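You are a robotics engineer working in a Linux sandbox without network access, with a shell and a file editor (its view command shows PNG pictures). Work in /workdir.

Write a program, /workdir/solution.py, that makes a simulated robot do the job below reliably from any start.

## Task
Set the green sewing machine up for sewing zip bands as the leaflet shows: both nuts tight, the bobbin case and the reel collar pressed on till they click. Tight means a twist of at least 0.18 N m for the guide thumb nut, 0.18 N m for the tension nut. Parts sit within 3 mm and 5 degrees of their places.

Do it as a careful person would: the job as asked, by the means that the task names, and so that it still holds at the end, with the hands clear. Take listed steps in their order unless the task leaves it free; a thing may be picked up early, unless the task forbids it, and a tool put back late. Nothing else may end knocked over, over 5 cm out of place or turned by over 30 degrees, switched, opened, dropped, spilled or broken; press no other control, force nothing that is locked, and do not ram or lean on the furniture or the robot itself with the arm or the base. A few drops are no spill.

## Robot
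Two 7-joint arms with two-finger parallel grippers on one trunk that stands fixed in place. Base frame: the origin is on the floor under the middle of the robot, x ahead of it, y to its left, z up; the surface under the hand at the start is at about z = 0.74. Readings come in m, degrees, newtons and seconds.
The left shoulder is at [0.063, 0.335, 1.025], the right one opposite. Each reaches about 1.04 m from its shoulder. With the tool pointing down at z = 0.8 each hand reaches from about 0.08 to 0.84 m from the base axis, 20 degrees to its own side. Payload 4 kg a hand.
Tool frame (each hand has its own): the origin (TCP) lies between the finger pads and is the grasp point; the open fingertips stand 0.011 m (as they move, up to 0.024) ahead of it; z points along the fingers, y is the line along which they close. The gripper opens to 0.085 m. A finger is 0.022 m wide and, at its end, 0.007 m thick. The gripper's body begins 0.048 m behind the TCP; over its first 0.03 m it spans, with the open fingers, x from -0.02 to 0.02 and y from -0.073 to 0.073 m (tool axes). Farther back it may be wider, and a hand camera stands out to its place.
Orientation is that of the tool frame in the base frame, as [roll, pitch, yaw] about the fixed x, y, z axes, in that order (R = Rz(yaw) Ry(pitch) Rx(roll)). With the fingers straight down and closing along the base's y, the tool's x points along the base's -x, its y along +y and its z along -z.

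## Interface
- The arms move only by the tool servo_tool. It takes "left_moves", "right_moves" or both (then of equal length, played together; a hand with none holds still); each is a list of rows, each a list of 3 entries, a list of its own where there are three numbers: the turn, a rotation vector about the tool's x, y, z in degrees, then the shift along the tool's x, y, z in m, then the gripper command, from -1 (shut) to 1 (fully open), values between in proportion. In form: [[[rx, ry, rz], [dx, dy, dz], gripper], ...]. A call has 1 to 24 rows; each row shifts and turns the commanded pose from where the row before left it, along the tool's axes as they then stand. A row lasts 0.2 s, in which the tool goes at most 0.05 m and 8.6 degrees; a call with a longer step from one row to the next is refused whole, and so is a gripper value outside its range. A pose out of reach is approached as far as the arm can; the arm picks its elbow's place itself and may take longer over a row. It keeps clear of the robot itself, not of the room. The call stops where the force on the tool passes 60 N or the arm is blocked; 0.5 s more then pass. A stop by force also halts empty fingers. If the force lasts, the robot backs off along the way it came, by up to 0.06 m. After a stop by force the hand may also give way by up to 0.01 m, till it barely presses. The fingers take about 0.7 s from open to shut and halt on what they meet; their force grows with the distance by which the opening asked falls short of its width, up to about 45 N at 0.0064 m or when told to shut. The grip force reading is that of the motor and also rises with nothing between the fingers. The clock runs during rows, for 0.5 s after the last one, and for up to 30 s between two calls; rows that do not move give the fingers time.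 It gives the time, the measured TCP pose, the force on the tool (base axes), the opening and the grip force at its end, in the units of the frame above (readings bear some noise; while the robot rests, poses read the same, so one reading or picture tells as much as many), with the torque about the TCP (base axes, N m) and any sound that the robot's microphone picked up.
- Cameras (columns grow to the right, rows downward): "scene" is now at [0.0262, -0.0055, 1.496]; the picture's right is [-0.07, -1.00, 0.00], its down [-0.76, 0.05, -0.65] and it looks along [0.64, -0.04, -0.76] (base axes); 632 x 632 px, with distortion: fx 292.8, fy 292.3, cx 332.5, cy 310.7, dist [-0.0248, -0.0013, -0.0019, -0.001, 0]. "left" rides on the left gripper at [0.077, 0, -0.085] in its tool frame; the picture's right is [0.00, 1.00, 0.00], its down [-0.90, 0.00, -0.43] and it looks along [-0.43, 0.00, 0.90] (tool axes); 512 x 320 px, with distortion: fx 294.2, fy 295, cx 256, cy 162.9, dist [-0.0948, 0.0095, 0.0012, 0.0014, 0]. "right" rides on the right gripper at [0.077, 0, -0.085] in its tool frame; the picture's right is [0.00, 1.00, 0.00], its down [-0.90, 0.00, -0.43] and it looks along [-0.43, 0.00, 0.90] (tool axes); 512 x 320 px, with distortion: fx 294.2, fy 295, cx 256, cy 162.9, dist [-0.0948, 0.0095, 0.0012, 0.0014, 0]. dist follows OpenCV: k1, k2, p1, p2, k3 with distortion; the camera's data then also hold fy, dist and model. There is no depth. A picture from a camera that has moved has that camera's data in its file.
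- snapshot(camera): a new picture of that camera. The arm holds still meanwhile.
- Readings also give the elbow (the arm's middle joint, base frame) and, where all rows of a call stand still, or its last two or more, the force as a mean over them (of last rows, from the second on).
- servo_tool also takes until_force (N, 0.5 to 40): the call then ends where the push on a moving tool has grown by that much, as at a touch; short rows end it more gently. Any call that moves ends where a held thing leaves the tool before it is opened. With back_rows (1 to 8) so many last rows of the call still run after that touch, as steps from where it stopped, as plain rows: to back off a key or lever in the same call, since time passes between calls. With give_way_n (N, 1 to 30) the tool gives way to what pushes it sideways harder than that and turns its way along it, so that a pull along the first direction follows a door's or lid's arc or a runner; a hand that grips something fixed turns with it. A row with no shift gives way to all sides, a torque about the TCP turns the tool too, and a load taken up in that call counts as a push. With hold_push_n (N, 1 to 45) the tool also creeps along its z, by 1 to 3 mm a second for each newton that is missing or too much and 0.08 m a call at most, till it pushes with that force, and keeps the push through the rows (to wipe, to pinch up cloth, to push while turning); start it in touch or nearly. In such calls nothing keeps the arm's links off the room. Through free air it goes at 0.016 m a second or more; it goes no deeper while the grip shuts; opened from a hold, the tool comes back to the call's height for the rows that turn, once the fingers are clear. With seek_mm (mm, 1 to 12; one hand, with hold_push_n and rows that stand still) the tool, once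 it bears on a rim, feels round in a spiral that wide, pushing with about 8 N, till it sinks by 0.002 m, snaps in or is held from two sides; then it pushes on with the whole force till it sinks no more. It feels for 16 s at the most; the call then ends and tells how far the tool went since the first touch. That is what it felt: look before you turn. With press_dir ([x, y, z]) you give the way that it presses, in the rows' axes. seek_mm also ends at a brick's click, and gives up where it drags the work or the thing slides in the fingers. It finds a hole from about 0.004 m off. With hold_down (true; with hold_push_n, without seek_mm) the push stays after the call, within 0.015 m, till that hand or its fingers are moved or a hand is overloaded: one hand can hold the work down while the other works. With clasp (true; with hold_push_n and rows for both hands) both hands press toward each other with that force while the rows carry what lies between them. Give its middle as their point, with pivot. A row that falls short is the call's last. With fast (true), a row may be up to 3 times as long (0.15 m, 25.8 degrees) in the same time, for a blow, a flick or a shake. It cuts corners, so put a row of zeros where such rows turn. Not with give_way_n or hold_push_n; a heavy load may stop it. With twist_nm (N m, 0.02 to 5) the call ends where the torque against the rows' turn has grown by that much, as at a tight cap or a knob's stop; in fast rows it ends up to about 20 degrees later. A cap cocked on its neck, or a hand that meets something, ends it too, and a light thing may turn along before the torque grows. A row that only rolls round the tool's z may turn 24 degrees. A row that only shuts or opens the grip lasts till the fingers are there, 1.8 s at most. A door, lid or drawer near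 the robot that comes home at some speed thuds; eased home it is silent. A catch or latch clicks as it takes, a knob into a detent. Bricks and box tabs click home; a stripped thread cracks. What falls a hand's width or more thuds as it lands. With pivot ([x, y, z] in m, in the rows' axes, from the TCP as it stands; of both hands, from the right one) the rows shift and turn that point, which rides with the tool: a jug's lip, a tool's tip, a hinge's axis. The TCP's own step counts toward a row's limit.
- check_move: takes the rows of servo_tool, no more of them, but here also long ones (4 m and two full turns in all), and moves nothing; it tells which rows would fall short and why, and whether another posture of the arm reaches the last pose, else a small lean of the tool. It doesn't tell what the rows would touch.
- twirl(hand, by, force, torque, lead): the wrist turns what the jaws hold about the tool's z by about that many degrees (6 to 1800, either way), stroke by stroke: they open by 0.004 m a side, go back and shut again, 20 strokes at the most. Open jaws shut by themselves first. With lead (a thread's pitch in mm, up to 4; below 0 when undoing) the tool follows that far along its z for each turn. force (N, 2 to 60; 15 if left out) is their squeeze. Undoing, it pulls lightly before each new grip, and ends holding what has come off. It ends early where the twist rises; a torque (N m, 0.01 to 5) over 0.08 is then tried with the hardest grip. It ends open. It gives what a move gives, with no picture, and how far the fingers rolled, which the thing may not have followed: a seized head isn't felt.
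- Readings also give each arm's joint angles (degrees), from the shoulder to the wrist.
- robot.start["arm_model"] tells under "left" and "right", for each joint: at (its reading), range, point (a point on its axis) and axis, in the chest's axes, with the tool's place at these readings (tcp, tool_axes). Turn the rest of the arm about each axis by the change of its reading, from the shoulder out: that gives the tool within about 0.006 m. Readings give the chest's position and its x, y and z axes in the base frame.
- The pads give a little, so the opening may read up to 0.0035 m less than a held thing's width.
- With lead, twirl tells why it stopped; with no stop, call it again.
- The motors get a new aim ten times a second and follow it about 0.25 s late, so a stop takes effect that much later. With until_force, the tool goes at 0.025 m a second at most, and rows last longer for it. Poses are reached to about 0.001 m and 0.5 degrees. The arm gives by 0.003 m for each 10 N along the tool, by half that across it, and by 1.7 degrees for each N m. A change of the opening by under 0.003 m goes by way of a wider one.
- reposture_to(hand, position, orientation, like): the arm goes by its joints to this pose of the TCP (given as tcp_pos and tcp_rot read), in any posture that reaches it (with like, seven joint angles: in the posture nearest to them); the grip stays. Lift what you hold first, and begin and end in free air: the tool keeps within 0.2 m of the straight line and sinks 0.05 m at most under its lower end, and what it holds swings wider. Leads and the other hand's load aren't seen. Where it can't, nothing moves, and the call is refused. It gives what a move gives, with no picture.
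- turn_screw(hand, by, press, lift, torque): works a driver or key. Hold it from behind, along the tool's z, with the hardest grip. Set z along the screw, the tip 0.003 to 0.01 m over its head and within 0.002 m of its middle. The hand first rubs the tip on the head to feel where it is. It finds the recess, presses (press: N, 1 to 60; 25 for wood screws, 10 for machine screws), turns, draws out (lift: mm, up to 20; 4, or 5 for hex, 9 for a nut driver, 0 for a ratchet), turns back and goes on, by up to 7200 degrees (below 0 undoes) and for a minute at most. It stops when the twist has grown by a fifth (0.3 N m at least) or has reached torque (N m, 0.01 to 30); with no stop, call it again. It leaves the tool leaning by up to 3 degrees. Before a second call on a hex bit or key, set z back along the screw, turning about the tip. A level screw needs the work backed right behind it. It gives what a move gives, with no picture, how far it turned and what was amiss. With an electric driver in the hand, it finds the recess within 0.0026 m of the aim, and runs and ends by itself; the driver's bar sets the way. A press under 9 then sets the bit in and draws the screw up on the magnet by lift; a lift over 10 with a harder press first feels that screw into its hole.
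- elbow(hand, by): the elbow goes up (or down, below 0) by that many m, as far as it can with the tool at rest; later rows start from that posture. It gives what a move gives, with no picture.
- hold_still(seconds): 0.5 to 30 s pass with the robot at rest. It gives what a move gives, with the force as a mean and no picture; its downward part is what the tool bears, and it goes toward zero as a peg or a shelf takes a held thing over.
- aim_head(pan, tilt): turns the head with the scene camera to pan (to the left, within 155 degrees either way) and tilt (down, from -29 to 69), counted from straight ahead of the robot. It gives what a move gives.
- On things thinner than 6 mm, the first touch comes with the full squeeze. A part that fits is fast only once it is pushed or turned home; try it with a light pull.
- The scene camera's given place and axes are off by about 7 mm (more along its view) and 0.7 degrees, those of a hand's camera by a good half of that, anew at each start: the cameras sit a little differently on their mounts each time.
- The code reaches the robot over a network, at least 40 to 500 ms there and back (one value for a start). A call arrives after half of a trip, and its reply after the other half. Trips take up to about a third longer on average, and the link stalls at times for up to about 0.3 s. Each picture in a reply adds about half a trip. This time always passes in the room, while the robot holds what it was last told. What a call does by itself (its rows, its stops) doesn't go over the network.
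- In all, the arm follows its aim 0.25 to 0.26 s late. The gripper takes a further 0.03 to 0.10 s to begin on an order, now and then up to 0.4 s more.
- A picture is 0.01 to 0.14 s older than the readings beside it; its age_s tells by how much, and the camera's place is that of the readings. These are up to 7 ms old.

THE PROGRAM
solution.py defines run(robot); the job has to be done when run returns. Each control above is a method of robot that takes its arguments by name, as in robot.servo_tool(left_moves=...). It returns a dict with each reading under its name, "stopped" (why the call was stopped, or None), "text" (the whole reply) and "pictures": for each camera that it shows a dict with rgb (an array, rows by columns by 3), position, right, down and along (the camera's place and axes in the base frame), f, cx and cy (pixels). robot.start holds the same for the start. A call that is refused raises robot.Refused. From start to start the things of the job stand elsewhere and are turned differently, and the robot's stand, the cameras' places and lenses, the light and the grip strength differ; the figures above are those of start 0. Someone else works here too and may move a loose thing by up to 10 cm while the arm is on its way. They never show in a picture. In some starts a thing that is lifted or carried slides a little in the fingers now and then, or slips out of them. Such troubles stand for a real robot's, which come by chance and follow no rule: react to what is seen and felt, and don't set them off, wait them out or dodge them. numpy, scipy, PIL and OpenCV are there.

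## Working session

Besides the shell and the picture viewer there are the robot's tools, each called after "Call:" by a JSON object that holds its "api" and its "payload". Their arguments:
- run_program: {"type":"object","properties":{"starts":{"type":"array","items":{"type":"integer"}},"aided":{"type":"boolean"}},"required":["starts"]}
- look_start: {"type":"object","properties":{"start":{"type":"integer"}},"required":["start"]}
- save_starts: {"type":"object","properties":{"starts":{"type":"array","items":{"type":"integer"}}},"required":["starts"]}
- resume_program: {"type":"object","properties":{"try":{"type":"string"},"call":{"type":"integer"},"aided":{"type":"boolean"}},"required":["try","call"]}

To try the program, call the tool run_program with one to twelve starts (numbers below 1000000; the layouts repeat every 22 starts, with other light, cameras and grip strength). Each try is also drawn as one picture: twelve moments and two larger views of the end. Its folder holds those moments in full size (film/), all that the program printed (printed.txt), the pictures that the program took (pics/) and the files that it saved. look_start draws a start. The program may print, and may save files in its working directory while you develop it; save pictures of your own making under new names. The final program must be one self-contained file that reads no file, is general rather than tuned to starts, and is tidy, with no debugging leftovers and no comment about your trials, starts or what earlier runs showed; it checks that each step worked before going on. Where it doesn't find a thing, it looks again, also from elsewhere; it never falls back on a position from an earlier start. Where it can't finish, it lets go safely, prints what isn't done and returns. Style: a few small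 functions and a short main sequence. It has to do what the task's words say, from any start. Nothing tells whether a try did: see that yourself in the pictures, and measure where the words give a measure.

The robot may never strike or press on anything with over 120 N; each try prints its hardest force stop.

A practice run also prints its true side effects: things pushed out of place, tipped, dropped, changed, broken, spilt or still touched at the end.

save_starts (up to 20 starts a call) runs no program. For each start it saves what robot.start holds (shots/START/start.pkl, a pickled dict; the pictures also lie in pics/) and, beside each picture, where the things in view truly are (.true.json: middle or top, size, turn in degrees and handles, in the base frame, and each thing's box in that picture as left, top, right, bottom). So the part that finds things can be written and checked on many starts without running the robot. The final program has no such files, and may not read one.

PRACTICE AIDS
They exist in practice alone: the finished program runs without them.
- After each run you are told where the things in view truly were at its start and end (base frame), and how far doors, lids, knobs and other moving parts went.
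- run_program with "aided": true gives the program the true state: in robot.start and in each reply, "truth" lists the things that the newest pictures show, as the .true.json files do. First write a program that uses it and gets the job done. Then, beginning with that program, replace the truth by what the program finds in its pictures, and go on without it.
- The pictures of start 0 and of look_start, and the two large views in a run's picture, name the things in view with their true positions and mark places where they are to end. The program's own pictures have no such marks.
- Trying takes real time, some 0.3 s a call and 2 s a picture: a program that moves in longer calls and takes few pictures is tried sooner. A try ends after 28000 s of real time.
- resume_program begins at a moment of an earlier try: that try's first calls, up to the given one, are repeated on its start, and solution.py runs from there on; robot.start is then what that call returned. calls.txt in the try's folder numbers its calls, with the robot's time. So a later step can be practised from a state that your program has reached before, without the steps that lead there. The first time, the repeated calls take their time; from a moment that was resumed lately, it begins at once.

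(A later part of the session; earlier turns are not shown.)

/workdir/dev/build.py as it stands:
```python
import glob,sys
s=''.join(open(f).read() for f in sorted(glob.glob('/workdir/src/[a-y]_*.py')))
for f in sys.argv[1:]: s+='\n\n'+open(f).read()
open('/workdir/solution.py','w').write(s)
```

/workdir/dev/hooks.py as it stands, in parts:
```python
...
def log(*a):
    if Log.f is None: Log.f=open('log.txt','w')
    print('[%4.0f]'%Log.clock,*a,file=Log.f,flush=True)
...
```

```bash
cd /workdir; sed 's/array//g; s/np.float64//g; s/stopped in row//; s/the commanded pose is now the measured one//' runs/031_start0/log.txt | cut -c1-190; cat runs/031_start0/printed.txt
```

```text
[ 104] machine [587.1 -79.7 740. ] misfit 0.19
[ 149] inspect bobbin case [472. 140. 741.] -> (([470.9, 140.5, 740. ]), 0, 'sure 0.74', 'shots', 20, 'true', (([ 1.1, -0.5, -0.5]), 0, None))
[ 149] MOVE fit bobbin case left w 33.5 lean -25 tilt 0 [475, 140, 770, 170, -25, 4] 16 0.3 0.0 -> [594, 52, 788, 235, -14, -20] 10 2.7 0.0
[ 163] hover bobbin case support 0.74 [ 0.4 -1.  -0. ]
[ 170] TROUBLE bobbin case the fingers have no proper hold of it
[ 188] inspect bobbin case [471. 140. 740.] -> (([471.8, 139.3, 740. ]), 0, 'sure 0.63', 'shots', 23, 'true', (([-0.8,  0.7, -0.5]), 0, None))
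[ 188] MOVE fit bobbin case left w 33.5 lean -25 tilt 0 [476, 139, 770, 170, -25, 4] 16 0.6 0.0 -> [594, 52, 788, 235, -14, -20] 10 2.7 0.0
[ 199] hover bobbin case support 0.76 [-1.3 -0.  -0. ]
[ 216] in hand bobbin case support 0.47 [-0.7  0.3 -0. ] tilt 1.4 true (([ 0.5, -0.1, -0.1]), 0, None)
[ 221] lowered True short 0.5 [-0.7  0.6  1.5] {'None'}
[ 222] pressed short 0.1 [0.4 0.  1.7] {'None'}
[ 226] sought short 0.1 [-0.3  0.8]  3 (left hand): it sank and bears again, or is held from two sides;  {'None', 'snap'}
[ 227] lowered True short 0.2 [-0.5 -0.2  0.5] {'None', 'pop', 'snap'}
[ 228] pressed short 0.1 [ 0.3 -1.   0.2] {'None', 'pop', 'snap'}
[ 233] seated bobbin case support 0.63 [ 0.3 -0.8 -0.5] tilt 2.1 true (([ 0.1, -0.3, -0.9]), 0, None)
[ 245] inspect large bobbin [466. 311. 756.] -> (([466.7, 311.6, 756. ]), 4, 'sure 0.67', 'shots', 28, 'true', (([-0.4,  0.6, -0.6]), 0, None))
[ 245] MOVE set_down large bobbin left w 25.6 lean -6 tilt 4 [465, 311, 787, 212, -1, -1] 16 0.9 0.0 -> [400, 0, 771, 60, 3, 5] 10 0.0 0.0
[ 255] hover large bobbin support 0.73 [-0.1 -0.3 -0. ]
[ 293] inspect large bobbin [400.  -0. 740.] -> (([398.9,  -0. , 740. ]), 0, 'sure 0.70', 'shots', 31, 'true', (([ 1.1, -0. , -0.6]), 0, None))
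[ 293] MOVE fit large bobbin left w 25.6 lean -18 tilt 0 [398, -1, 773, 60, 9, 16] 16 0.0 0.0 -> [593, 50, 794, 245, -8, -16] 10 0.2 0.0
[ 301] hover large bobbin support 0.74 [ 0.2  0.1 -0. ]
[ 323] in hand large bobbin support 0.58 [-0.4  0.4  0.1] tilt 0.8 true (([-0. , -0.2,  0.3]), 0, None)
[ 328] lowered True short -0.2 [-0.3 -0.1  0.7] {'snap'}
[ 329] pressed short -0.2 [-4.3  1.1 11.8] {'None', 'snap'}
[ 334] seated large bobbin support 0.72 [ 0.2 -0.6 -0.2] tilt 0.9 true (([0.1, 0.8, 0.4]), 0, None)
[ 346] inspect bay cover plate [629. 422. 740.] -> (([629.5, 422.2, 740. ]), 0, 'sure 0.81', 'shots', 36, 'true', (([-0.5,  0.8, -0.1]), 0, (0.3)))
[ 346] MOVE fit bay cover plate left w 35.4 lean -12 tilt 0 [628, 435, 770, 276, 1, -12] 16 0.0 0.0 -> [592, 61, 803, 270, 0, -12] 10 0.0 0.0
[ 353] hover bay cover plate support 0.66 [ 0.5 -0.1 -0. ]
[ 368] in hand bay cover plate support 0.46 [ 0.3  0.2 -0.3] tilt 0.2 true (([ 0.5,  0.4, -0.5]), 0, (-0.2))
[ 373] lowered True short -0.2 [ 0.8 -0.8 -0.3] {'None'}
[ 377] seated bay cover plate support 0.71 [0.8 0.2 0.5] tilt 0.4 true (([ 0.1,  0.7, -0.1]), 0, (-0.0))
[ 396] inspect zip guide [ 827. -108.  739.] -> (([ 826.2, -107.5,  740. ]), 0, 'sure 0.65', 'shots', 41, 'true', (([ 0. , -0.3,  0.1]), 0, (-0.4)))
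[ 396] MOVE set_down zip guide right w 43.6 lean 25 tilt 0 [836, -101, 766, 212, 21, 13] 16 0.0 0.0 -> [388, -28, 766, 135, 18, -18] 10 0.0 0.0
[ 410] hover zip guide support 0.67 [-0.3  0.2  0. ]
[ 461] inspect zip guide [380. -20. 740.] -> (([379.7, -19.8, 740. ]), 0, 'sure 0.68', 'shots', 44, 'true', (([ 0.5, -0.5,  0.1]), 0, (0.3)))
[ 461] MOVE fit zip guide left w 37.2 lean -25 tilt 0 [406, -40, 772, 225, -18, -18] 16 0.0 0.0 -> [523, -13, 808, 0, 25, 0] 10 3.3 0.0
[ 475] hover zip guide support 0.64 [ 0.6 -1.  -0. ]
[ 496] in hand zip guide support 0.62 [-0.2 -0.1 -0.3] tilt 1.0 true (([ 0.4, -0.2, -0.6]), 0, (-0.0))
[ 501] lowered True short 1.3 [-0.3  0.3 -0.9] {'None'}
[ 505] seated zip guide support 0.59 [0.7 0.3 0.2] tilt 0.6 true (([1. , 0.1, 0.4]), 0, (-0.0))
[ 526] inspect guide thumb nut [ 527. -291.  752.] -> (([ 526.6, -290.4,  750. ]), 0, 'sure 0.75', 'shots', 49, 'true', (([0.4, 0.4, 0. ]), 0, None))
[ 526] MOVE fit guide thumb nut right w 25.6 lean -12 tilt 0 [527, -291, 781, 100, -2, 12] 16 0.0 0.0 -> [526, -84, 812, 365, 12, 1] 10 23.8 40.0
[ 542] hover guide thumb nut support 0.81 [ 0.3 -0.1  0. ]
[ 548] TROUBLE guide thumb nut the fingers have no proper hold of it
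[ 586] inspect guide thumb nut [ 527. -290.  750.] -> (([ 573.9, -314.6,  750. ]), 0, 'sure 0.72', 'shots', 54, 'true', (([ 0.1, -0.4,  0. ]), 0, None))
[ 586] MOVE fit guide thumb nut right w 25.6 lean -12 tilt 0 [573, -315, 781, 60, 6, 10] 16 1.0 0.0 -> [526, -84, 812, 365, 12, 1] 10 23.8 40.0
[ 603] hover guide thumb nut support 0.72 [ 0.1 -0.4  0. ]
[ 628] in hand guide thumb nut support 0.60 [ 0.1 -0.2 -0.3] tilt 0.8 true (([ 0.8, -0.2, -0.2]), 1, None)
[ 632] lowered True short -0.3 [ 3.5  0.2 -1.3] {'None'}
[ 972]    twist 0.10 at 2167
[ 973]    twist 0.10 at 2170
[ 974]    twist 0.15 at 2173
[ 974]    twist 0.13 at 2176
[ 975]    twist 0.23 at 2179
[ 976]    twist 0.32 at 2182
[ 978]    twist 0.28 at 2185
[ 979]    twist 0.35 at 2188
[ 981]    twist 0.31 at 2191
[ 983]    twist 0.43 at 2194
[ 985]    twist 0.38 at 2197
[ 990] seated guide thumb nut support 0.63 [-0.1 -0.2  0.5] tilt 0.3 true (([-0.1, -0.2,  0.3]), 0, None)
[1006] inspect tension disc [ 513. -429.  757.] -> (([ 512.2, -428.6,  756. ]), 0, 'sure 0.82', 'shots', 59, 'true', (([-0.2, -0.4, -0.4]), 0, None))
[1006] MOVE fit tension disc right w 32 lean 0 tilt 0 [512, -429, 780, 40, 0, 0] 16 0.2 0.0 -> [602, -85, 975, 225, 0, 0] 10 0.4 0.0
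[1021] hover tension disc support 0.82 [ 0.7 -0.4  0. ]
[1040] in hand tension disc support 0.51 [-0.3 -0.  -0.3] tilt 1.2 true (([ 0.2,  0.6, -1. ]), 0, None)
[1046] lowered True short -0.3 [-0.5  0.1 -0.5] {'None'}
[1051] seated tension disc support 0.64 [ 0.6  0.5 -0.3] tilt 0.6 true (([ 1.3,  0.2, -0.4]), 0, None)
[1065] inspect tension disc [ 496. -495.  757.] -> (([ 495.8, -494.4,  756. ]), 0, 'sure 0.84', 'shots', 64, 'true', (([ 0.2, -0.6, -0.4]), 0, None))
[1065] MOVE fit tension disc right w 32 lean 0 tilt 0 [496, -494, 780, 160, 0, 0] 16 0.2 0.0 -> [602, -85, 982, 225, 0, 0] 10 0.4 0.0
[1074] hover tension disc support 0.75 [-0.   0.1  0. ]
[1091] in hand tension disc support 0.46 [ 0.2 -0.1 -0.3] tilt 1.5 true (([ 0.3, -0.6, -0.3]), 1, None)
[1096] lowered True short 0.3 [-0.1  0.6  0.2] {'None'}
[1101] seated tension disc support 0.66 [-0.3  0.2  0.7] tilt 0.4 true (([ 0.3,  0.2, -0.4]), 0, None)
[1117] inspect tension spring [524. 368. 740.] -> (([523.3, 368.4, 740. ]), 0, 'sure 0.55', 'shots', 69, 'true', (([ 0.7, -0.4,  0.4]), 0, None))
[1117] MOVE fit tension spring left w 13.2 lean 12 tilt 0 [523, 367, 772, 280, -2, 12] 16 0.0 0.0 -> [601, -85, 997, 155, 11, -5] 10 0.5 0.0
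[1131] hover tension spring support 0.37 [ 0.9 -0.7  0. ]
[1148] in hand tension spring support 0.31 [-0.3  0.1 -0.1] tilt 0.7 true (([-0.1,  0.6, -0.2]), 0, None)
[1154] lowered True short -0.1 [-0.4  0.7  0. ] {'None'}
[1159] seated tension spring support 0.49 [-0.1 -1.  -0.4] tilt 0.6 true (([ 1.3, -0.8,  0.4]), 0, None)
[1173] inspect tension nut [453.  86. 740.] -> (([453.4,  84.9, 740. ]), 0, 'sure 0.69', 'shots', 74, 'true', (([-0.4,  1.1,  0. ]), 0, None))
[1173] MOVE fit tension nut right w 27.6 lean 0 tilt 0 [453, 85, 769, 180, 0, 0] 16 0.0 0.0 -> [602, -85, 1012, 345, 0, 0] 10 3.7 290.0
[1186] hover tension nut support 0.72 [-0.4  1.3  0. ]
[1208] in hand tension nut support 0.62 [-0.5 -0.2 -0.5] tilt 0.6 true (([-0.4, -0.4,  0.4]), 1, None)
[1212] lowered True short -0.2 [1.7 2.4 1.1] {'None'}
[1358]    twist 0.05 at 2160
[1359]    twist 0.08 at 2163
[1360]    twist 0.07 at 2166
[1361]    twist 0.12 at 2169
[1362]    twist 0.11 at 2172
[1362]    twist 0.15 at 2175
[1363]    twist 0.24 at 2178
[1365]    twist 0.04 at 2181
[1366]    twist 0.26 at 2184
[1366]    twist 0.27 at 2187
[1367]    twist 0.23 at 2190
[1368]    twist 0.36 at 2193
[1380]    twist 0.29 at 2196
[1381]    twist 0.40 at 2199
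[1383]    twist 0.34 at 2202
[1385]    twist 0.49 at 2205
[1391] seated tension nut support 0.77 [-0.   0.1  0.4] tilt 0.3 true (([0.3, 0.1, 0. ]), 0, None)
[1402] inspect cone dish [ 647. -468.  757.] -> (([ 646.3, -467.5,  756. ]), 0, 'sure 0.74', 'shots', 79, 'true', (([ 0.7, -0.5, -0.9]), 0, None))
[1402] MOVE fit cone dish right w 57 lean -12 tilt 0 [646, -467, 779, 30, 10, 6] 16 0.0 0.0 -> [607, -302, 779, 75, 3, 12] 10 0.0 0.0
[1418] hover cone dish support 0.67 [ 0.2 -0.8  0. ]
[1434] in hand cone dish support 0.58 [-0.6 -0.1  0.1] tilt 0.7 true (([-0. , -0.5, -0. ]), 0, None)
[1441] lowered True short 1.0 [-0.7  0.3 -0.2] {'None'}
[1446] seated cone dish support 0.65 [ 0.8 -0.2  0.5] tilt 0.7 true (([ 0.8,  0.7, -0.9]), 0, None)
[1456] inspect small thread cone [ 792. -473.  740.] -> (([ 791.9, -473.7,  740. ]), 0, 'sure 0.73', 'shots', 84, 'true', (([-1. ,  0.7,  0. ]), 0, None))
[1456] MOVE fit small thread cone right w 39.5 lean -18 tilt 0 [791, -474, 830, 33, 15, 10] 16 0.0 0.0 -> [607, -303, 850, 55, 10, 15] 10 0.0 0.0
[1467] hover small thread cone support 0.54 [-0.2 -0.1  0. ]
[1482] in hand small thread cone support 0.52 [ 0.5  0.1 -0.6] tilt 0.7 true (([-0.3,  0.6,  0.1]), 1, None)
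[1489] lowered True short 0.1 [ 0.7 -0.2 -0.3] {'None'}
[1494] seated small thread cone support 0.56 [ 0.5 -0.2  0.4] tilt 0.5 true (([-0.2,  0.8, -0. ]), 0, None)
[1515] inspect zip reel [730.  63. 739.] -> (([729.6,  63.5, 740. ]), 0, 'sure 0.78', 'shots', 89, 'true', (([ 0.3, -0.5,  0. ]), 0, None))
[1515] MOVE fit zip reel left w 55.7 lean 6 tilt 0 [730, 63, 773, 140, 5, -4] 16 0.0 0.0 -> [552, 142, 787, 235, 3, 5] 10 0.0 0.0
[1529] hover zip reel support 0.77 [-0.4 -0.4 -0. ]
[1547] in hand zip reel support 0.66 [-1.2  0.5 -0.2] tilt 0.4 true (([-0.5, -0.2, -0.1]), 0, None)
[1553] lowered True short -0.0 [-0.1  0.4 -0.1] {'None'}
[1558] seated zip reel support 0.72 [-0.3 -0.9  0.1] tilt 0.7 true (([-0.9, -0.2,  0. ]), 0, None)
[1570] inspect reel collar [546. 220. 748.] -> (([546.2, 219.1, 748. ]), 0, 'sure 0.69', 'shots', 94, 'true', (([-0.2,  0.9, -0.6]), 0, None))
[1570] MOVE fit reel collar left w 27.4 lean 0 tilt 0 [546, 219, 777, 220, 0, 0] 16 0.0 0.0 -> [552, 142, 814, 225, 0, 0] 10 0.0 0.0
[1578] hover reel collar support 0.79 [-0.5  0.2  0. ]
[1586] TROUBLE reel collar something is in the way of the fingers
[1596] inspect reel collar [546. 219. 748.] -> (([546.2, 218.7, 748. ]), 0, 'sure 0.74', 'shots', 97, 'true', (([-0.2,  1.3, -0.6]), 0, None))
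[1596] MOVE fit reel collar left w 27.4 lean 0 tilt 0 [546, 219, 777, 260, 0, 0] 16 0.0 0.0 -> [552, 142, 814, 225, 0, 0] 10 0.0 0.0
[1602] hover reel collar support 0.71 [-0.1  0.7 -0. ]
[1618] in hand reel collar support 0.73 [0.3 0.4 0.1] tilt 1.9 true (([ 0.8, -0.2,  0.1]), 0, None)
[1622] lowered True short 10.6 [-1.3  0.3  0.5] {'None'}
[1624] sought short -0.2 [-0.5 -0.6]  3 (left hand): it sank and bears again, or is held from two sides;  {'None', 'snap'}
[1625] lowered True short -0.2 [ 0.  -0.5  1.2] {'None', 'snap'}
[1626] pressed short -0.2 [ 0.1 -0.3  0.2] {'None', 'snap'}
[1631] seated reel collar support 0.71 [ 0.3 -0.5  0.1] tilt 0.4 true (([ 0.1, -0.2, -0.6]), 0, None)
[1635] END
```

View /workdir/runs/031_start0/film.png

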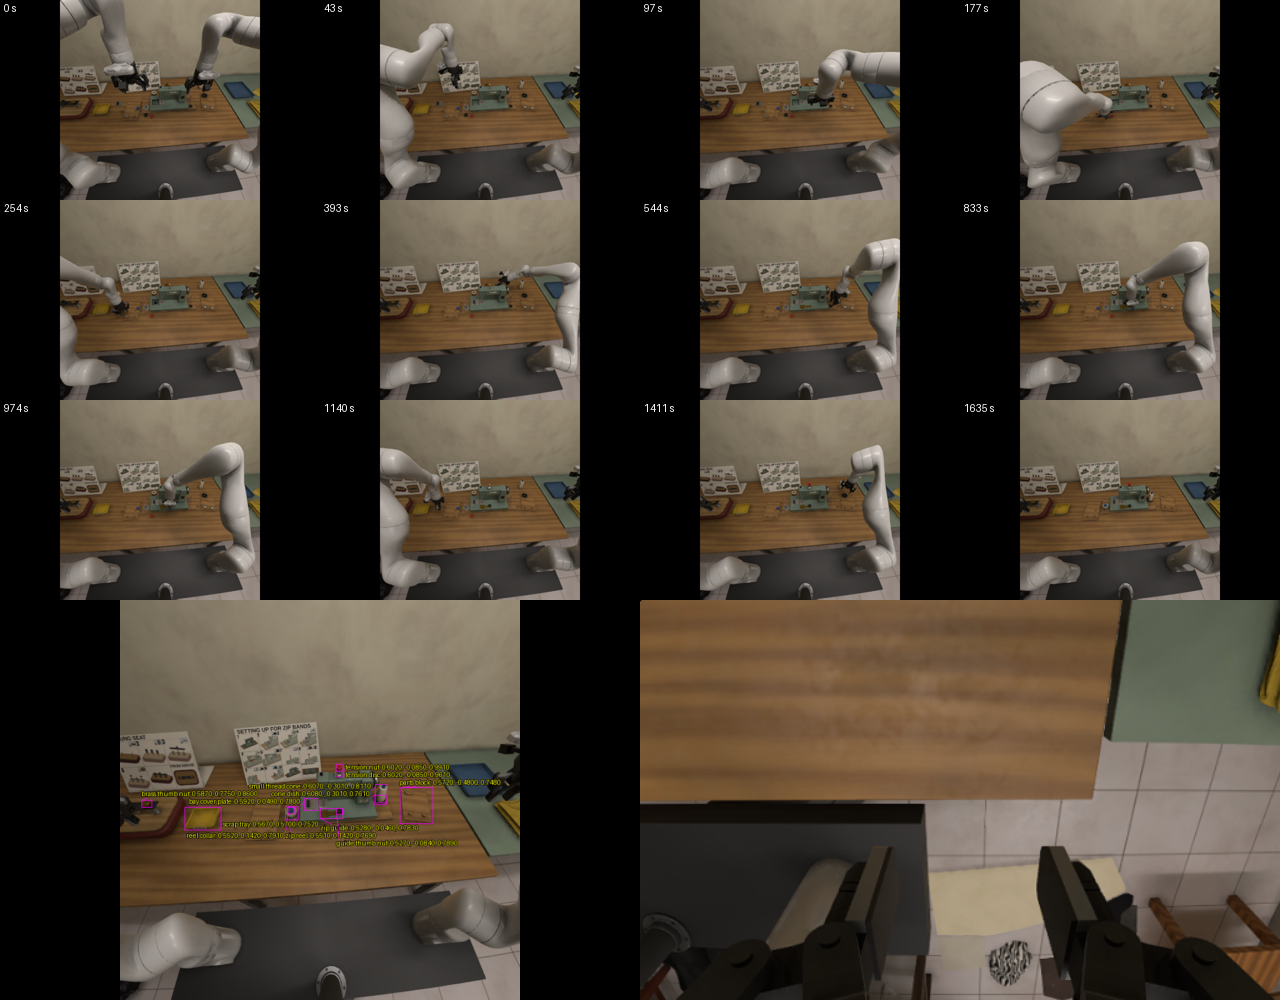

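```bash
cd /workdir; cat > dev/show.sh <<'E'
#!/bin/bash
# show.sh run start [pattern]
sed 's/array//g; s/np.float64//g; s/stopped in row//; s/the commanded pose is now the measured one//; s/it sank and bears again, or is held from two sides/SANK/; s/[()]//g; s/  */ /g' /workdir/runs/$1_start$2/log.txt | grep -E "${3:-.}" | cut -c1-170
E
chmod +x dev/show.sh; for n in 7 21; do echo == $n; dev/show.sh 031 $n 'TROUBLE|STOCK|machine|lowered|pressed|sought|set_down|None$|END|in hand'; done
```

```text
== 7
[ 119] machine [586.9 -80.1 740. ] misfit 0.16
[ 166] inspect bobbin case [739. 73. 740.] -> [739.1, 72.5, 740. ], 0, 'sure 0.74', 'shots', 20, 'true', [-0.1, 0.5, -0.5], 0, None
[ 194] in hand bobbin case support 0.50 [-0.7 0.2 0.2] tilt 1.8 true [-0.1, 0.4, 0.2], 0, None
[ 200] lowered True short -0.7 [ 0.8 -0.1 -1.6] {'snap'}
[ 201] pressed short -0.8 [-4. 2.3 10.2] {'snap', 'None'}
[ 207] seated bobbin case support 0.65 [-0. -0.4 -0.7] tilt 1.7 true [0.1, 0.1, 0.1], 0, None
[ 225] inspect large bobbin [554. 317. 756.] -> [554.4, 316.7, 756. ], 0, 'sure 0.81', 'shots', 25, 'true', [-0.5, 0.3, -0.6], 0, None
[ 254] in hand large bobbin support 0.73 [-0.2 0.2 0. ] tilt 1.2 true [-0.9, 0.3, 0.1], 1, None
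[ 260] lowered True short 0.1 [ 0.4 -0.2 0.2] {'None'}
[ 261] pressed short -0.1 [-2.9 1.4 11.1] {'None'}
[ 280] sought short -0.1 [0.9 1.1] None {'None'}
[ 281] lowered True short 0.0 [ 0.1 -1. 0.3] {'None'}
[ 283] pressed short 0.0 [-0.4 -2.6 1.9] {'None'}
[ 302] sought short 0.0 [0.7 1.4] None {'None'}
[ 303] lowered True short -0.1 [1. 0.2 0.1] {'pop', 'None'}
[ 304] pressed short -0.3 [-2.7 1.9 11.9] {'pop', 'None', 'snap'}
[ 310] seated large bobbin support 0.76 [-0.4 -0.1 -0.6] tilt 0.6 true [0.1, 1.1, 0.4], 0, None
[ 345] TROUBLE bay cover plate it slipped out of the fingers
[ 386] in hand bay cover plate support 0.45 [ 0.4 0.1 -0.8] tilt 0.8 true [ 0.6, 0.2, -0.5], 0, -0.3
[ 391] lowered True short 2.6 [-0.8 0.3 -0.5] {'None'}
[ 410] sought short -0.7 [0.1 0.2] None {'None'}
[ 412] lowered True short -0.7 [-0.4 -2.9 -0.1] {'None'}
[ 464] in hand zip guide support 0.66 [-0.1 -0.5 -0.4] tilt 1.4 true [ 0.7, -0.6, -0.9], 0, 0.1
[ 470] lowered True short 0.4 [-0.3 0.8 1.1] {'None'}
[ 495] inspect guide thumb nut [ 796. -475. 741.] -> [ 795.6, -475.9, 740. ], 0, 'sure 0.71', 'shots', 43, 'true', [0.3, 0.9, 0. ], 0, None
[ 523] in hand guide thumb nut support 0.64 [-1.7 -0. -0.6] tilt 1.0 true [-0.6, 0.4, -0.8], 1, None
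[ 528] lowered True short 6.7 [ 0.3 -0.4 -0.1] {'None'}
[ 548] sought short -1.5 [0. 0.2] None {'None'}
[ 549] lowered True short -1.5 [0.3 0.2 0.8] {'None'}
[ 962] seated guide thumb nut support 0.67 [ 0.4 -0.2 1.3] tilt 0.2 true [0.1, 0.2, 0.3], 0, None
[ 979] inspect tension disc [ 501. -420. 756.] -> [ 500.7, -420.7, 758. ], 0, 'sure 0.71', 'shots', 48, 'true', [ 0.2, -0.3, -2.4], 0, None
[1016] in hand tension disc support 0.63 [ 0.5 0.1 -0.3] tilt 1.5 true [-0.1, -0. , 2.2], 1, None
[1023] lowered True short 1.7 [-1.1 -0.1 1.2] {'None'}
[1042] sought short 1.5 [-0.6 0.3] None {'None'}
[1043] lowered True short 1.5 [2.9 1.7 0.4] {'None'}
[1062] sought short 1.5 [0.5 1.4] None {'None'}
[1063] lowered True short 1.5 [-0.1 -0.6 1.2] {'None'}
[1069] sought short 1.3 [-0.4 0.5] 3 right hand: SANK; {'None'}
[1071] lowered True short 1.3 [0.3 0.1 1. ] {'None'}
[1076] seated tension disc support 0.66 [-0.6 -0.1 0.7] tilt 0.4 true [-0.5, 0.5, -0.4], 0, None
[1094] inspect tension disc [ 498. -489. 755.] -> [ 497. , -488.8, 756. ], 0, 'sure 0.73', 'shots', 53, 'true', [-0.1, 0.8, -0.4], 0, None
[1122] in hand tension disc support 0.50 [ 0.2 0. -0.7] tilt 3.5 true [ 0.8, 0.7, -0.6], 1, None
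[1128] lowered True short 0.1 [0.3 0.2 0.1] {'None'}
[1134] seated tension disc support 0.60 [ 0.4 -0.3 0.7] tilt 0.2 true [ 0.5, 0.5, -0.4], 0, None
[1154] inspect tension spring [485. 380. 740.] -> [485.2, 380.3, 740. ], 0, 'sure 0.54', 'shots', 58, 'true', [-0.3, -0.3, 0.4], 0, None
[1192] in hand tension spring support 0.50 [-0.1 0. 0.3] tilt 0.3 true [ 0.7, 0.5, -0.1], 0, None
[1198] lowered True short -0.2 [-0.3 0.5 -0.1] {'None'}
[1204] seated tension spring support 0.53 [-0.1 -0.3 -0.1] tilt 0.4 true [ 0.5, -0.5, 0.4], 0, None
[1223] inspect tension nut [402. 243. 740.] -> [402. , 243.4, 740. ], 0, 'sure 0.81', 'shots', 63, 'true', [ 0. , -0.4, 0. ], 0, None
[1264] in hand tension nut support 0.72 [-0.5 -0. -0.3] tilt 0.2 true [ 0.6, -0.1, 0.3], 0, None
[1268] lowered True short 0.0 [ 1.7 2.5 -0.2] {'None'}
[1481] seated tension nut support 0.71 [0.7 0.1 1. ] tilt 0.3 true [0.5, 0.5, 0. ], 0, None
[1494] inspect cone dish [ 640. -433. 756.] -> [ 640.5, -433.6, 756. ], 0, 'sure 0.72', 'shots', 68, 'true', [-0.5, 0.6, -0.9], 0, None
[1529] in hand cone dish support 0.67 [-0.2 -0. -0.2] tilt 0.7 true [ 0.9, 0.2, -0.4], 0, None
[1538] lowered True short -0.1 [ 0.5 -0.2 1.2] {'None'}
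[1544] seated cone dish support 0.65 [-0.6 0.3 0.2] tilt 0.4 true [-1. , 0.1, -0.9], 0, None
[1559] inspect small thread cone [ 785. -316. 741.] -> [ 785.2, -316. , 740. ], 0, 'sure 0.69', 'shots', 73, 'true', [-0.2, 0. , 0. ], 0, None
[1586] in hand small thread cone support 0.45 [-2.3 0. 0.5] tilt 0.8 true [ 1. , -0.2, 0.2], 0, None
[1594] lowered True short 0.0 [-0.1 -0.4 -0.9] {'None'}
[1600] seated small thread cone support 0.58 [0.6 1. 0.4] tilt 0.8 true [-0. , -0.9, -0. ], 0, None
[1620] inspect zip reel [773. -61. 740.] -> [772.8, -61.6, 740. ], 0, 'sure 0.92', 'shots', 78, 'true', [0.2, 0.6, 0. ], 0, None
[1651] in hand zip reel support 0.72 [1.2 0.1 0.3] tilt 1.9 true [0.9, 0.1, 0.1], 0, None
[1658] lowered True short -0.0 [0.6 0.9 1.1] {'None'}
[1663] seated zip reel support 0.75 [ 0.2 0.4 -0.7] tilt 0.7 true [0.2, 0.1, 0. ], 0, None
[1678] inspect reel collar [623. 120. 750.] -> [623.4, 120.1, 750. ], 0, 'sure 0.76', 'shots', 83, 'true', [ 0.6, -0.1, -0.6], 0, None
[1703] in hand reel collar support 0.76 [-0.1 0.1 0.1] tilt 1.8 true [-0. , 0.5, -0.1], 1, None
[1708] lowered True short -0.4 [ 1.5 0.2 -0.5] {'snap'}
[1710] pressed short -0.4 [0.3 2.8 0.5] {'snap', 'None'}
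[1715] seated reel collar support 0.70 [ 0.3 0.2 -0.1] tilt 0.5 true [ 0.2, 0.1, -0.6], 0, None
[1720] END
== 21
[ 164] inspect tension spring [565. 181. 769.] -> None
[ 178] inspect tension spring [479. 214. 740.] -> None
[ 190] inspect tension spring [592. 148. 758.] -> [596. , 145. , 758.5], 0, 'sure 0.60', 'shots', 26, 'true', [-0. , 0.1, -0.1], 0, None
[ 190] machine [586.9 20. 740. ] misfit 0.17
[ 199] inspect tension spring [596. 145. 758.] -> [596.4, 144.9, 758.5], 0, 'sure 0.58', 'shots', 28, 'true', [-0.4, 0.2, -0.1], 0, None
[ 199] MOVE set_down tension spring left w 13.2 lean -18 tilt 0 [597, 146, 791, 240, -9, -16] 16 1.1 0.0 -> [399, -1, 772, 45, 13, 13] 10 0.0 0.0
[ 260] inspect bobbin case [486. 222. 745.] -> [485.9, 222.3, 747. ], 25, 'sure 0.59', 'shots', 31, 'true', [-0.2, -0.4, 0.2], 27, None
[ 260] MOVE set_down bobbin case right w 33.5 lean -6 tilt 25 [474, 223, 773, 177, 19, -1] 16 0.2 0.0 -> [380, -80, 768, 225, -4, -4] 10 0.1 0.0
[ 314] inspect bobbin case [380. -79. 741.] -> [380.5, -79.7, 740. ], 0, 'sure 0.69', 'shots', 34, 'true', [-0.5, -0.3, -0.5], 0, None
[ 350] in hand bobbin case support 0.51 [-1. 0.1 0.2] tilt 1.6 true [-0.1, -0.1, 0.2], 0, None
[ 355] lowered True short -0.4 [ 0.5 2.3 -1.6] {'snap'}
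[ 356] pressed short -0.4 [-3.4 4.7 10. ] {'snap', 'None'}
[ 361] seated bobbin case support 0.50 [-0. -0.7 -0.2] tilt 1.5 true [0.2, 0. , 0.1], 0, None
[ 376] inspect large bobbin [532. 407. 756.] -> [532.4, 406.8, 756. ], 0, 'sure 0.81', 'shots', 39, 'true', [-0.4, 0.2, -0.6], 0, None
[ 394] TROUBLE large bobbin the fingers have no proper hold of it
[ 413] inspect large bobbin [532. 406. 740.] -> [531.6, 406.6, 756. ], 0, 'sure 0.80', 'shots', 42, 'true', [ 0.3, -0.6, -0.6], 0, None
[ 441] in hand large bobbin support 0.58 [-0.3 0.1 -0.1] tilt 0.8 true [-0. , -0.3, -0.1], 1, None
[ 445] lowered True short 10.2 [-0.3 -0.6 0.2] {'None'}
[ 450] sought short -0.5 [-0.4 0.3] 3 left hand: SANK; {'None'}
[ 451] lowered True short -0.5 [ 0.1 -0.6 -0.2] {'None'}
[ 452] pressed short -0.5 [-0.6 -0.1 0.9] {'None'}
[ 471] sought short -0.1 [ 0.9 -0.5] None {'None'}
[ 472] lowered True short -0.7 [-1.6 1.3 0.3] {'None'}
[ 474] pressed short -0.7 [-0.6 1.3 1.3] {'None'}
[ 481] sought short -0.7 [-0.9 -1.1] 3 left hand: SANK; {'pop', 'None'}
[ 482] lowered True short -0.7 [0. 0.6 1. ] {'snap', 'pop', 'None'}
[ 484] pressed short -0.8 [-0.3 1. 1.3] {'snap', 'pop', 'None'}
[ 488] seated large bobbin support 0.75 [-0.5 0.1 0.3] tilt 0.6 true [-0.8, 0.1, 0.4], 0, None
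[ 502] MOVE set_down bay cover plate left w 35.4 lean -12 tilt 6 [477, 312, 776, 116, 1, 11] 16 2.7 0.0 -> [388, -103, 770, 15, 12, 3] 10 0.0 0.0
[ 597] in hand bay cover plate support 0.52 [-0. 0.1 -0.5] tilt 0.3 true [-0.3, -0.4, -0.3], 0, 0.1
[ 602] lowered True short 0.1 [ 0.1 -0.1 1.2] {'None'}
[ 661] in hand zip guide support 0.63 [-0.9 -0.5 0.2] tilt 1.6 true [-0.7, -0.9, 0.2], 0, -0.1
[ 665] lowered True short 19.3 [-0.3 -0.5 -0.8] {'None'}
[ 671] sought short 0.2 [-0.6 0.5] 3 right hand: SANK; {'None'}
[ 672] lowered True short 0.2 [-0.7 0.8 -0.2] {'None'}
[ 706] inspect guide thumb nut [ 698. -467. 741.] -> [ 611.1, -454.4, 740. ], 0, 'sure 0.76', 'shots', 62, 'true', [-0.2, 0.4, 0. ], 0, None
[ 738] in hand guide thumb nut support 0.59 [-0.4 0.1 -0.4] tilt 0.4 true [ 0.9, -0.4, -0.4], 0, None
[ 742] lowered True short 7.8 [-0.4 0. -0.6] {'None'}
[ 746] sought short -0.3 [0.6 0. ] 3 right hand: SANK; {'None'}
[ 748] lowered True short -0.3 [-0.1 -0.1 1.3] {'None'}
[1030] seated guide thumb nut support 0.64 [0.4 0.1 0.8] tilt 0.2 true [0.1, 0.1, 0.3], 0, None
[1046] inspect tension disc [ 558. -374. 757.] -> [ 557.9, -374.2, 756. ], 0, 'sure 0.79', 'shots', 67, 'true', [ 0.1, 0.2, -0.4], 0, None
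[1070] in hand tension disc support 0.48 [ 0.5 0.1 -0.1] tilt 0.7 true [0.4, 0.4, 0.2], 1, None
[1076] lowered True short 0.1 [-0.7 0.4 -0.4] {'None'}
[1081] seated tension disc support 0.57 [ 0.9 -0.3 -0.8] tilt 0.4 true [ 1.5, 0.5, -0.4], 0, None
[1096] inspect tension disc [ 551. -306. 757.] -> [ 551.4, -306.3, 756. ], 0, 'sure 0.84', 'shots', 72, 'true', [-0.5, 0.3, -0.4], 0, None
[1119] in hand tension disc support 0.56 [-0.9 0.1 -0.3] tilt 1.2 true [-0.2, -0.4, -0.3], 1, None
[1124] lowered True short 23.4 [ 0.5 0.2 -0.6] {'None'}
[1144] sought short -2.0 [ 0.3 -0.9] None {'None'}
[1145] lowered True short -2.0 [0.8 2.1 0.7] {'None'}
[1150] seated tension disc support 0.58 [ 0.1 -0.7 0.5] tilt 0.3 true [ 0.5, -0.5, -0.4], 0, None
[1164] inspect tension spring [400. 2. 741.] -> [400.2, 1.5, 740. ], 0, 'sure 0.54', 'shots', 77, 'true', [-0.2, 0.5, 0.4], 0, None
[1188] in hand tension spring support 0.51 [-0.2 0. -0.1] tilt 1.2 true [ 1.4, 0.4, -1.1], 0, None
[1194] lowered True short -0.3 [-0.6 0.5 0.4] {'None'}
[1198] seated tension spring support 0.63 [ 0.9 -0.4 -0.5] tilt 0.4 true [1.5, 0.5, 0.4], 0, None
[1215] inspect tension nut [509. 467. 740.] -> [509.2, 467.8, 740. ], 0, 'sure 0.65', 'shots', 82, 'true', [-0.2, 0.2, 0. ], 0, None
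[1247] in hand tension nut support 0.64 [-1. 0.1 -0.2] tilt 1.1 true [ 0.7, -0.2, 0.3], 0, None
[1251] lowered True short 6.2 [-1.2 -0.3 0.7] {'None'}
[1269] sought short -0.9 [0.4 0.3] None {'None'}
[1270] lowered True short -0.9 [-1. 0.5 0.6] {'None'}
[1479] seated tension nut support 0.67 [ 0.6 -0.2 0.1] tilt 0.3 true [0.5, 0.4, 0. ], 0, None
[1496] inspect cone dish [ 691. -298. 756.] -> [ 691.2, -298. , 756. ], 0, 'sure 0.65', 'shots', 87, 'true', [-0.2, 0. , -0.9], 0, None
[1528] in hand cone dish support 0.57 [-0.5 0.1 -0.2] tilt 0.6 true [ 0.1, -0.4, 0.3], 1, None
[1536] lowered True short -0.3 [-0.9 -0.1 0.4] {'None'}
[1542] seated cone dish support 0.57 [0.1 0.2 0.4] tilt 0.3 true [ 0. , 0. , -0.9], 0, None
[1558] inspect small thread cone [ 718. -104. 741.] -> [ 717.4, -104.1, 740. ], 0, 'sure 0.72', 'shots', 92, 'true', [0.5, 0. , 0. ], 0, None
[1583] in hand small thread cone support 0.46 [-2.2 0. 0.3] tilt 1.0 true [ 1. , -0.4, 0.1], 0, None
[1591] lowered True short -0.0 [-0.3 0.4 0.8] {'None'}
[1596] seated small thread cone support 0.53 [0.7 1.5 0.7] tilt 0.8 true [ 0. , 0.1, -0. ], 0, None
[1612] inspect zip reel [779. -9. 740.] -> [779.3, -9.2, 740. ], 0, 'sure 0.88', 'shots', 97, 'true', [0.7, 0.2, 0. ], 0, None
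[1658] in hand zip reel support 0.71 [-0.5 0.1 -0.2] tilt 0.4 true [0.4, 0.1, 0.3], 0, None
[1664] lowered True short -0.1 [-0.1 0. -0.1] {'None'}
[1670] seated zip reel support 0.69 [ 0.3 -0.2 0.3] tilt 0.3 true [0.2, 0.1, 0. ], 0, None
[1690] inspect reel collar [705. 233. 740.] -> [704.8, 233. , 740. ], 0, 'sure 0.78', 'shots', 102, 'true', [ 0.2, -0. , -0.6], 0, None
[1715] in hand reel collar support 0.74 [-0.6 0.1 0.4] tilt 0.2 true [ 0.2, -0.3, 0.5], 0, None
[1720] lowered True short -0.1 [ 1.4 -1.6 -0.1] {'snap'}
[1721] pressed short -0.1 [ 0.3 -3. 0.9] {'snap', 'None'}
[1726] seated reel collar support 0.75 [ 0.2 -0.3 0.1] tilt 0.7 true [ 0.2, 0. , -0.6], 0, None
[1730] END
```

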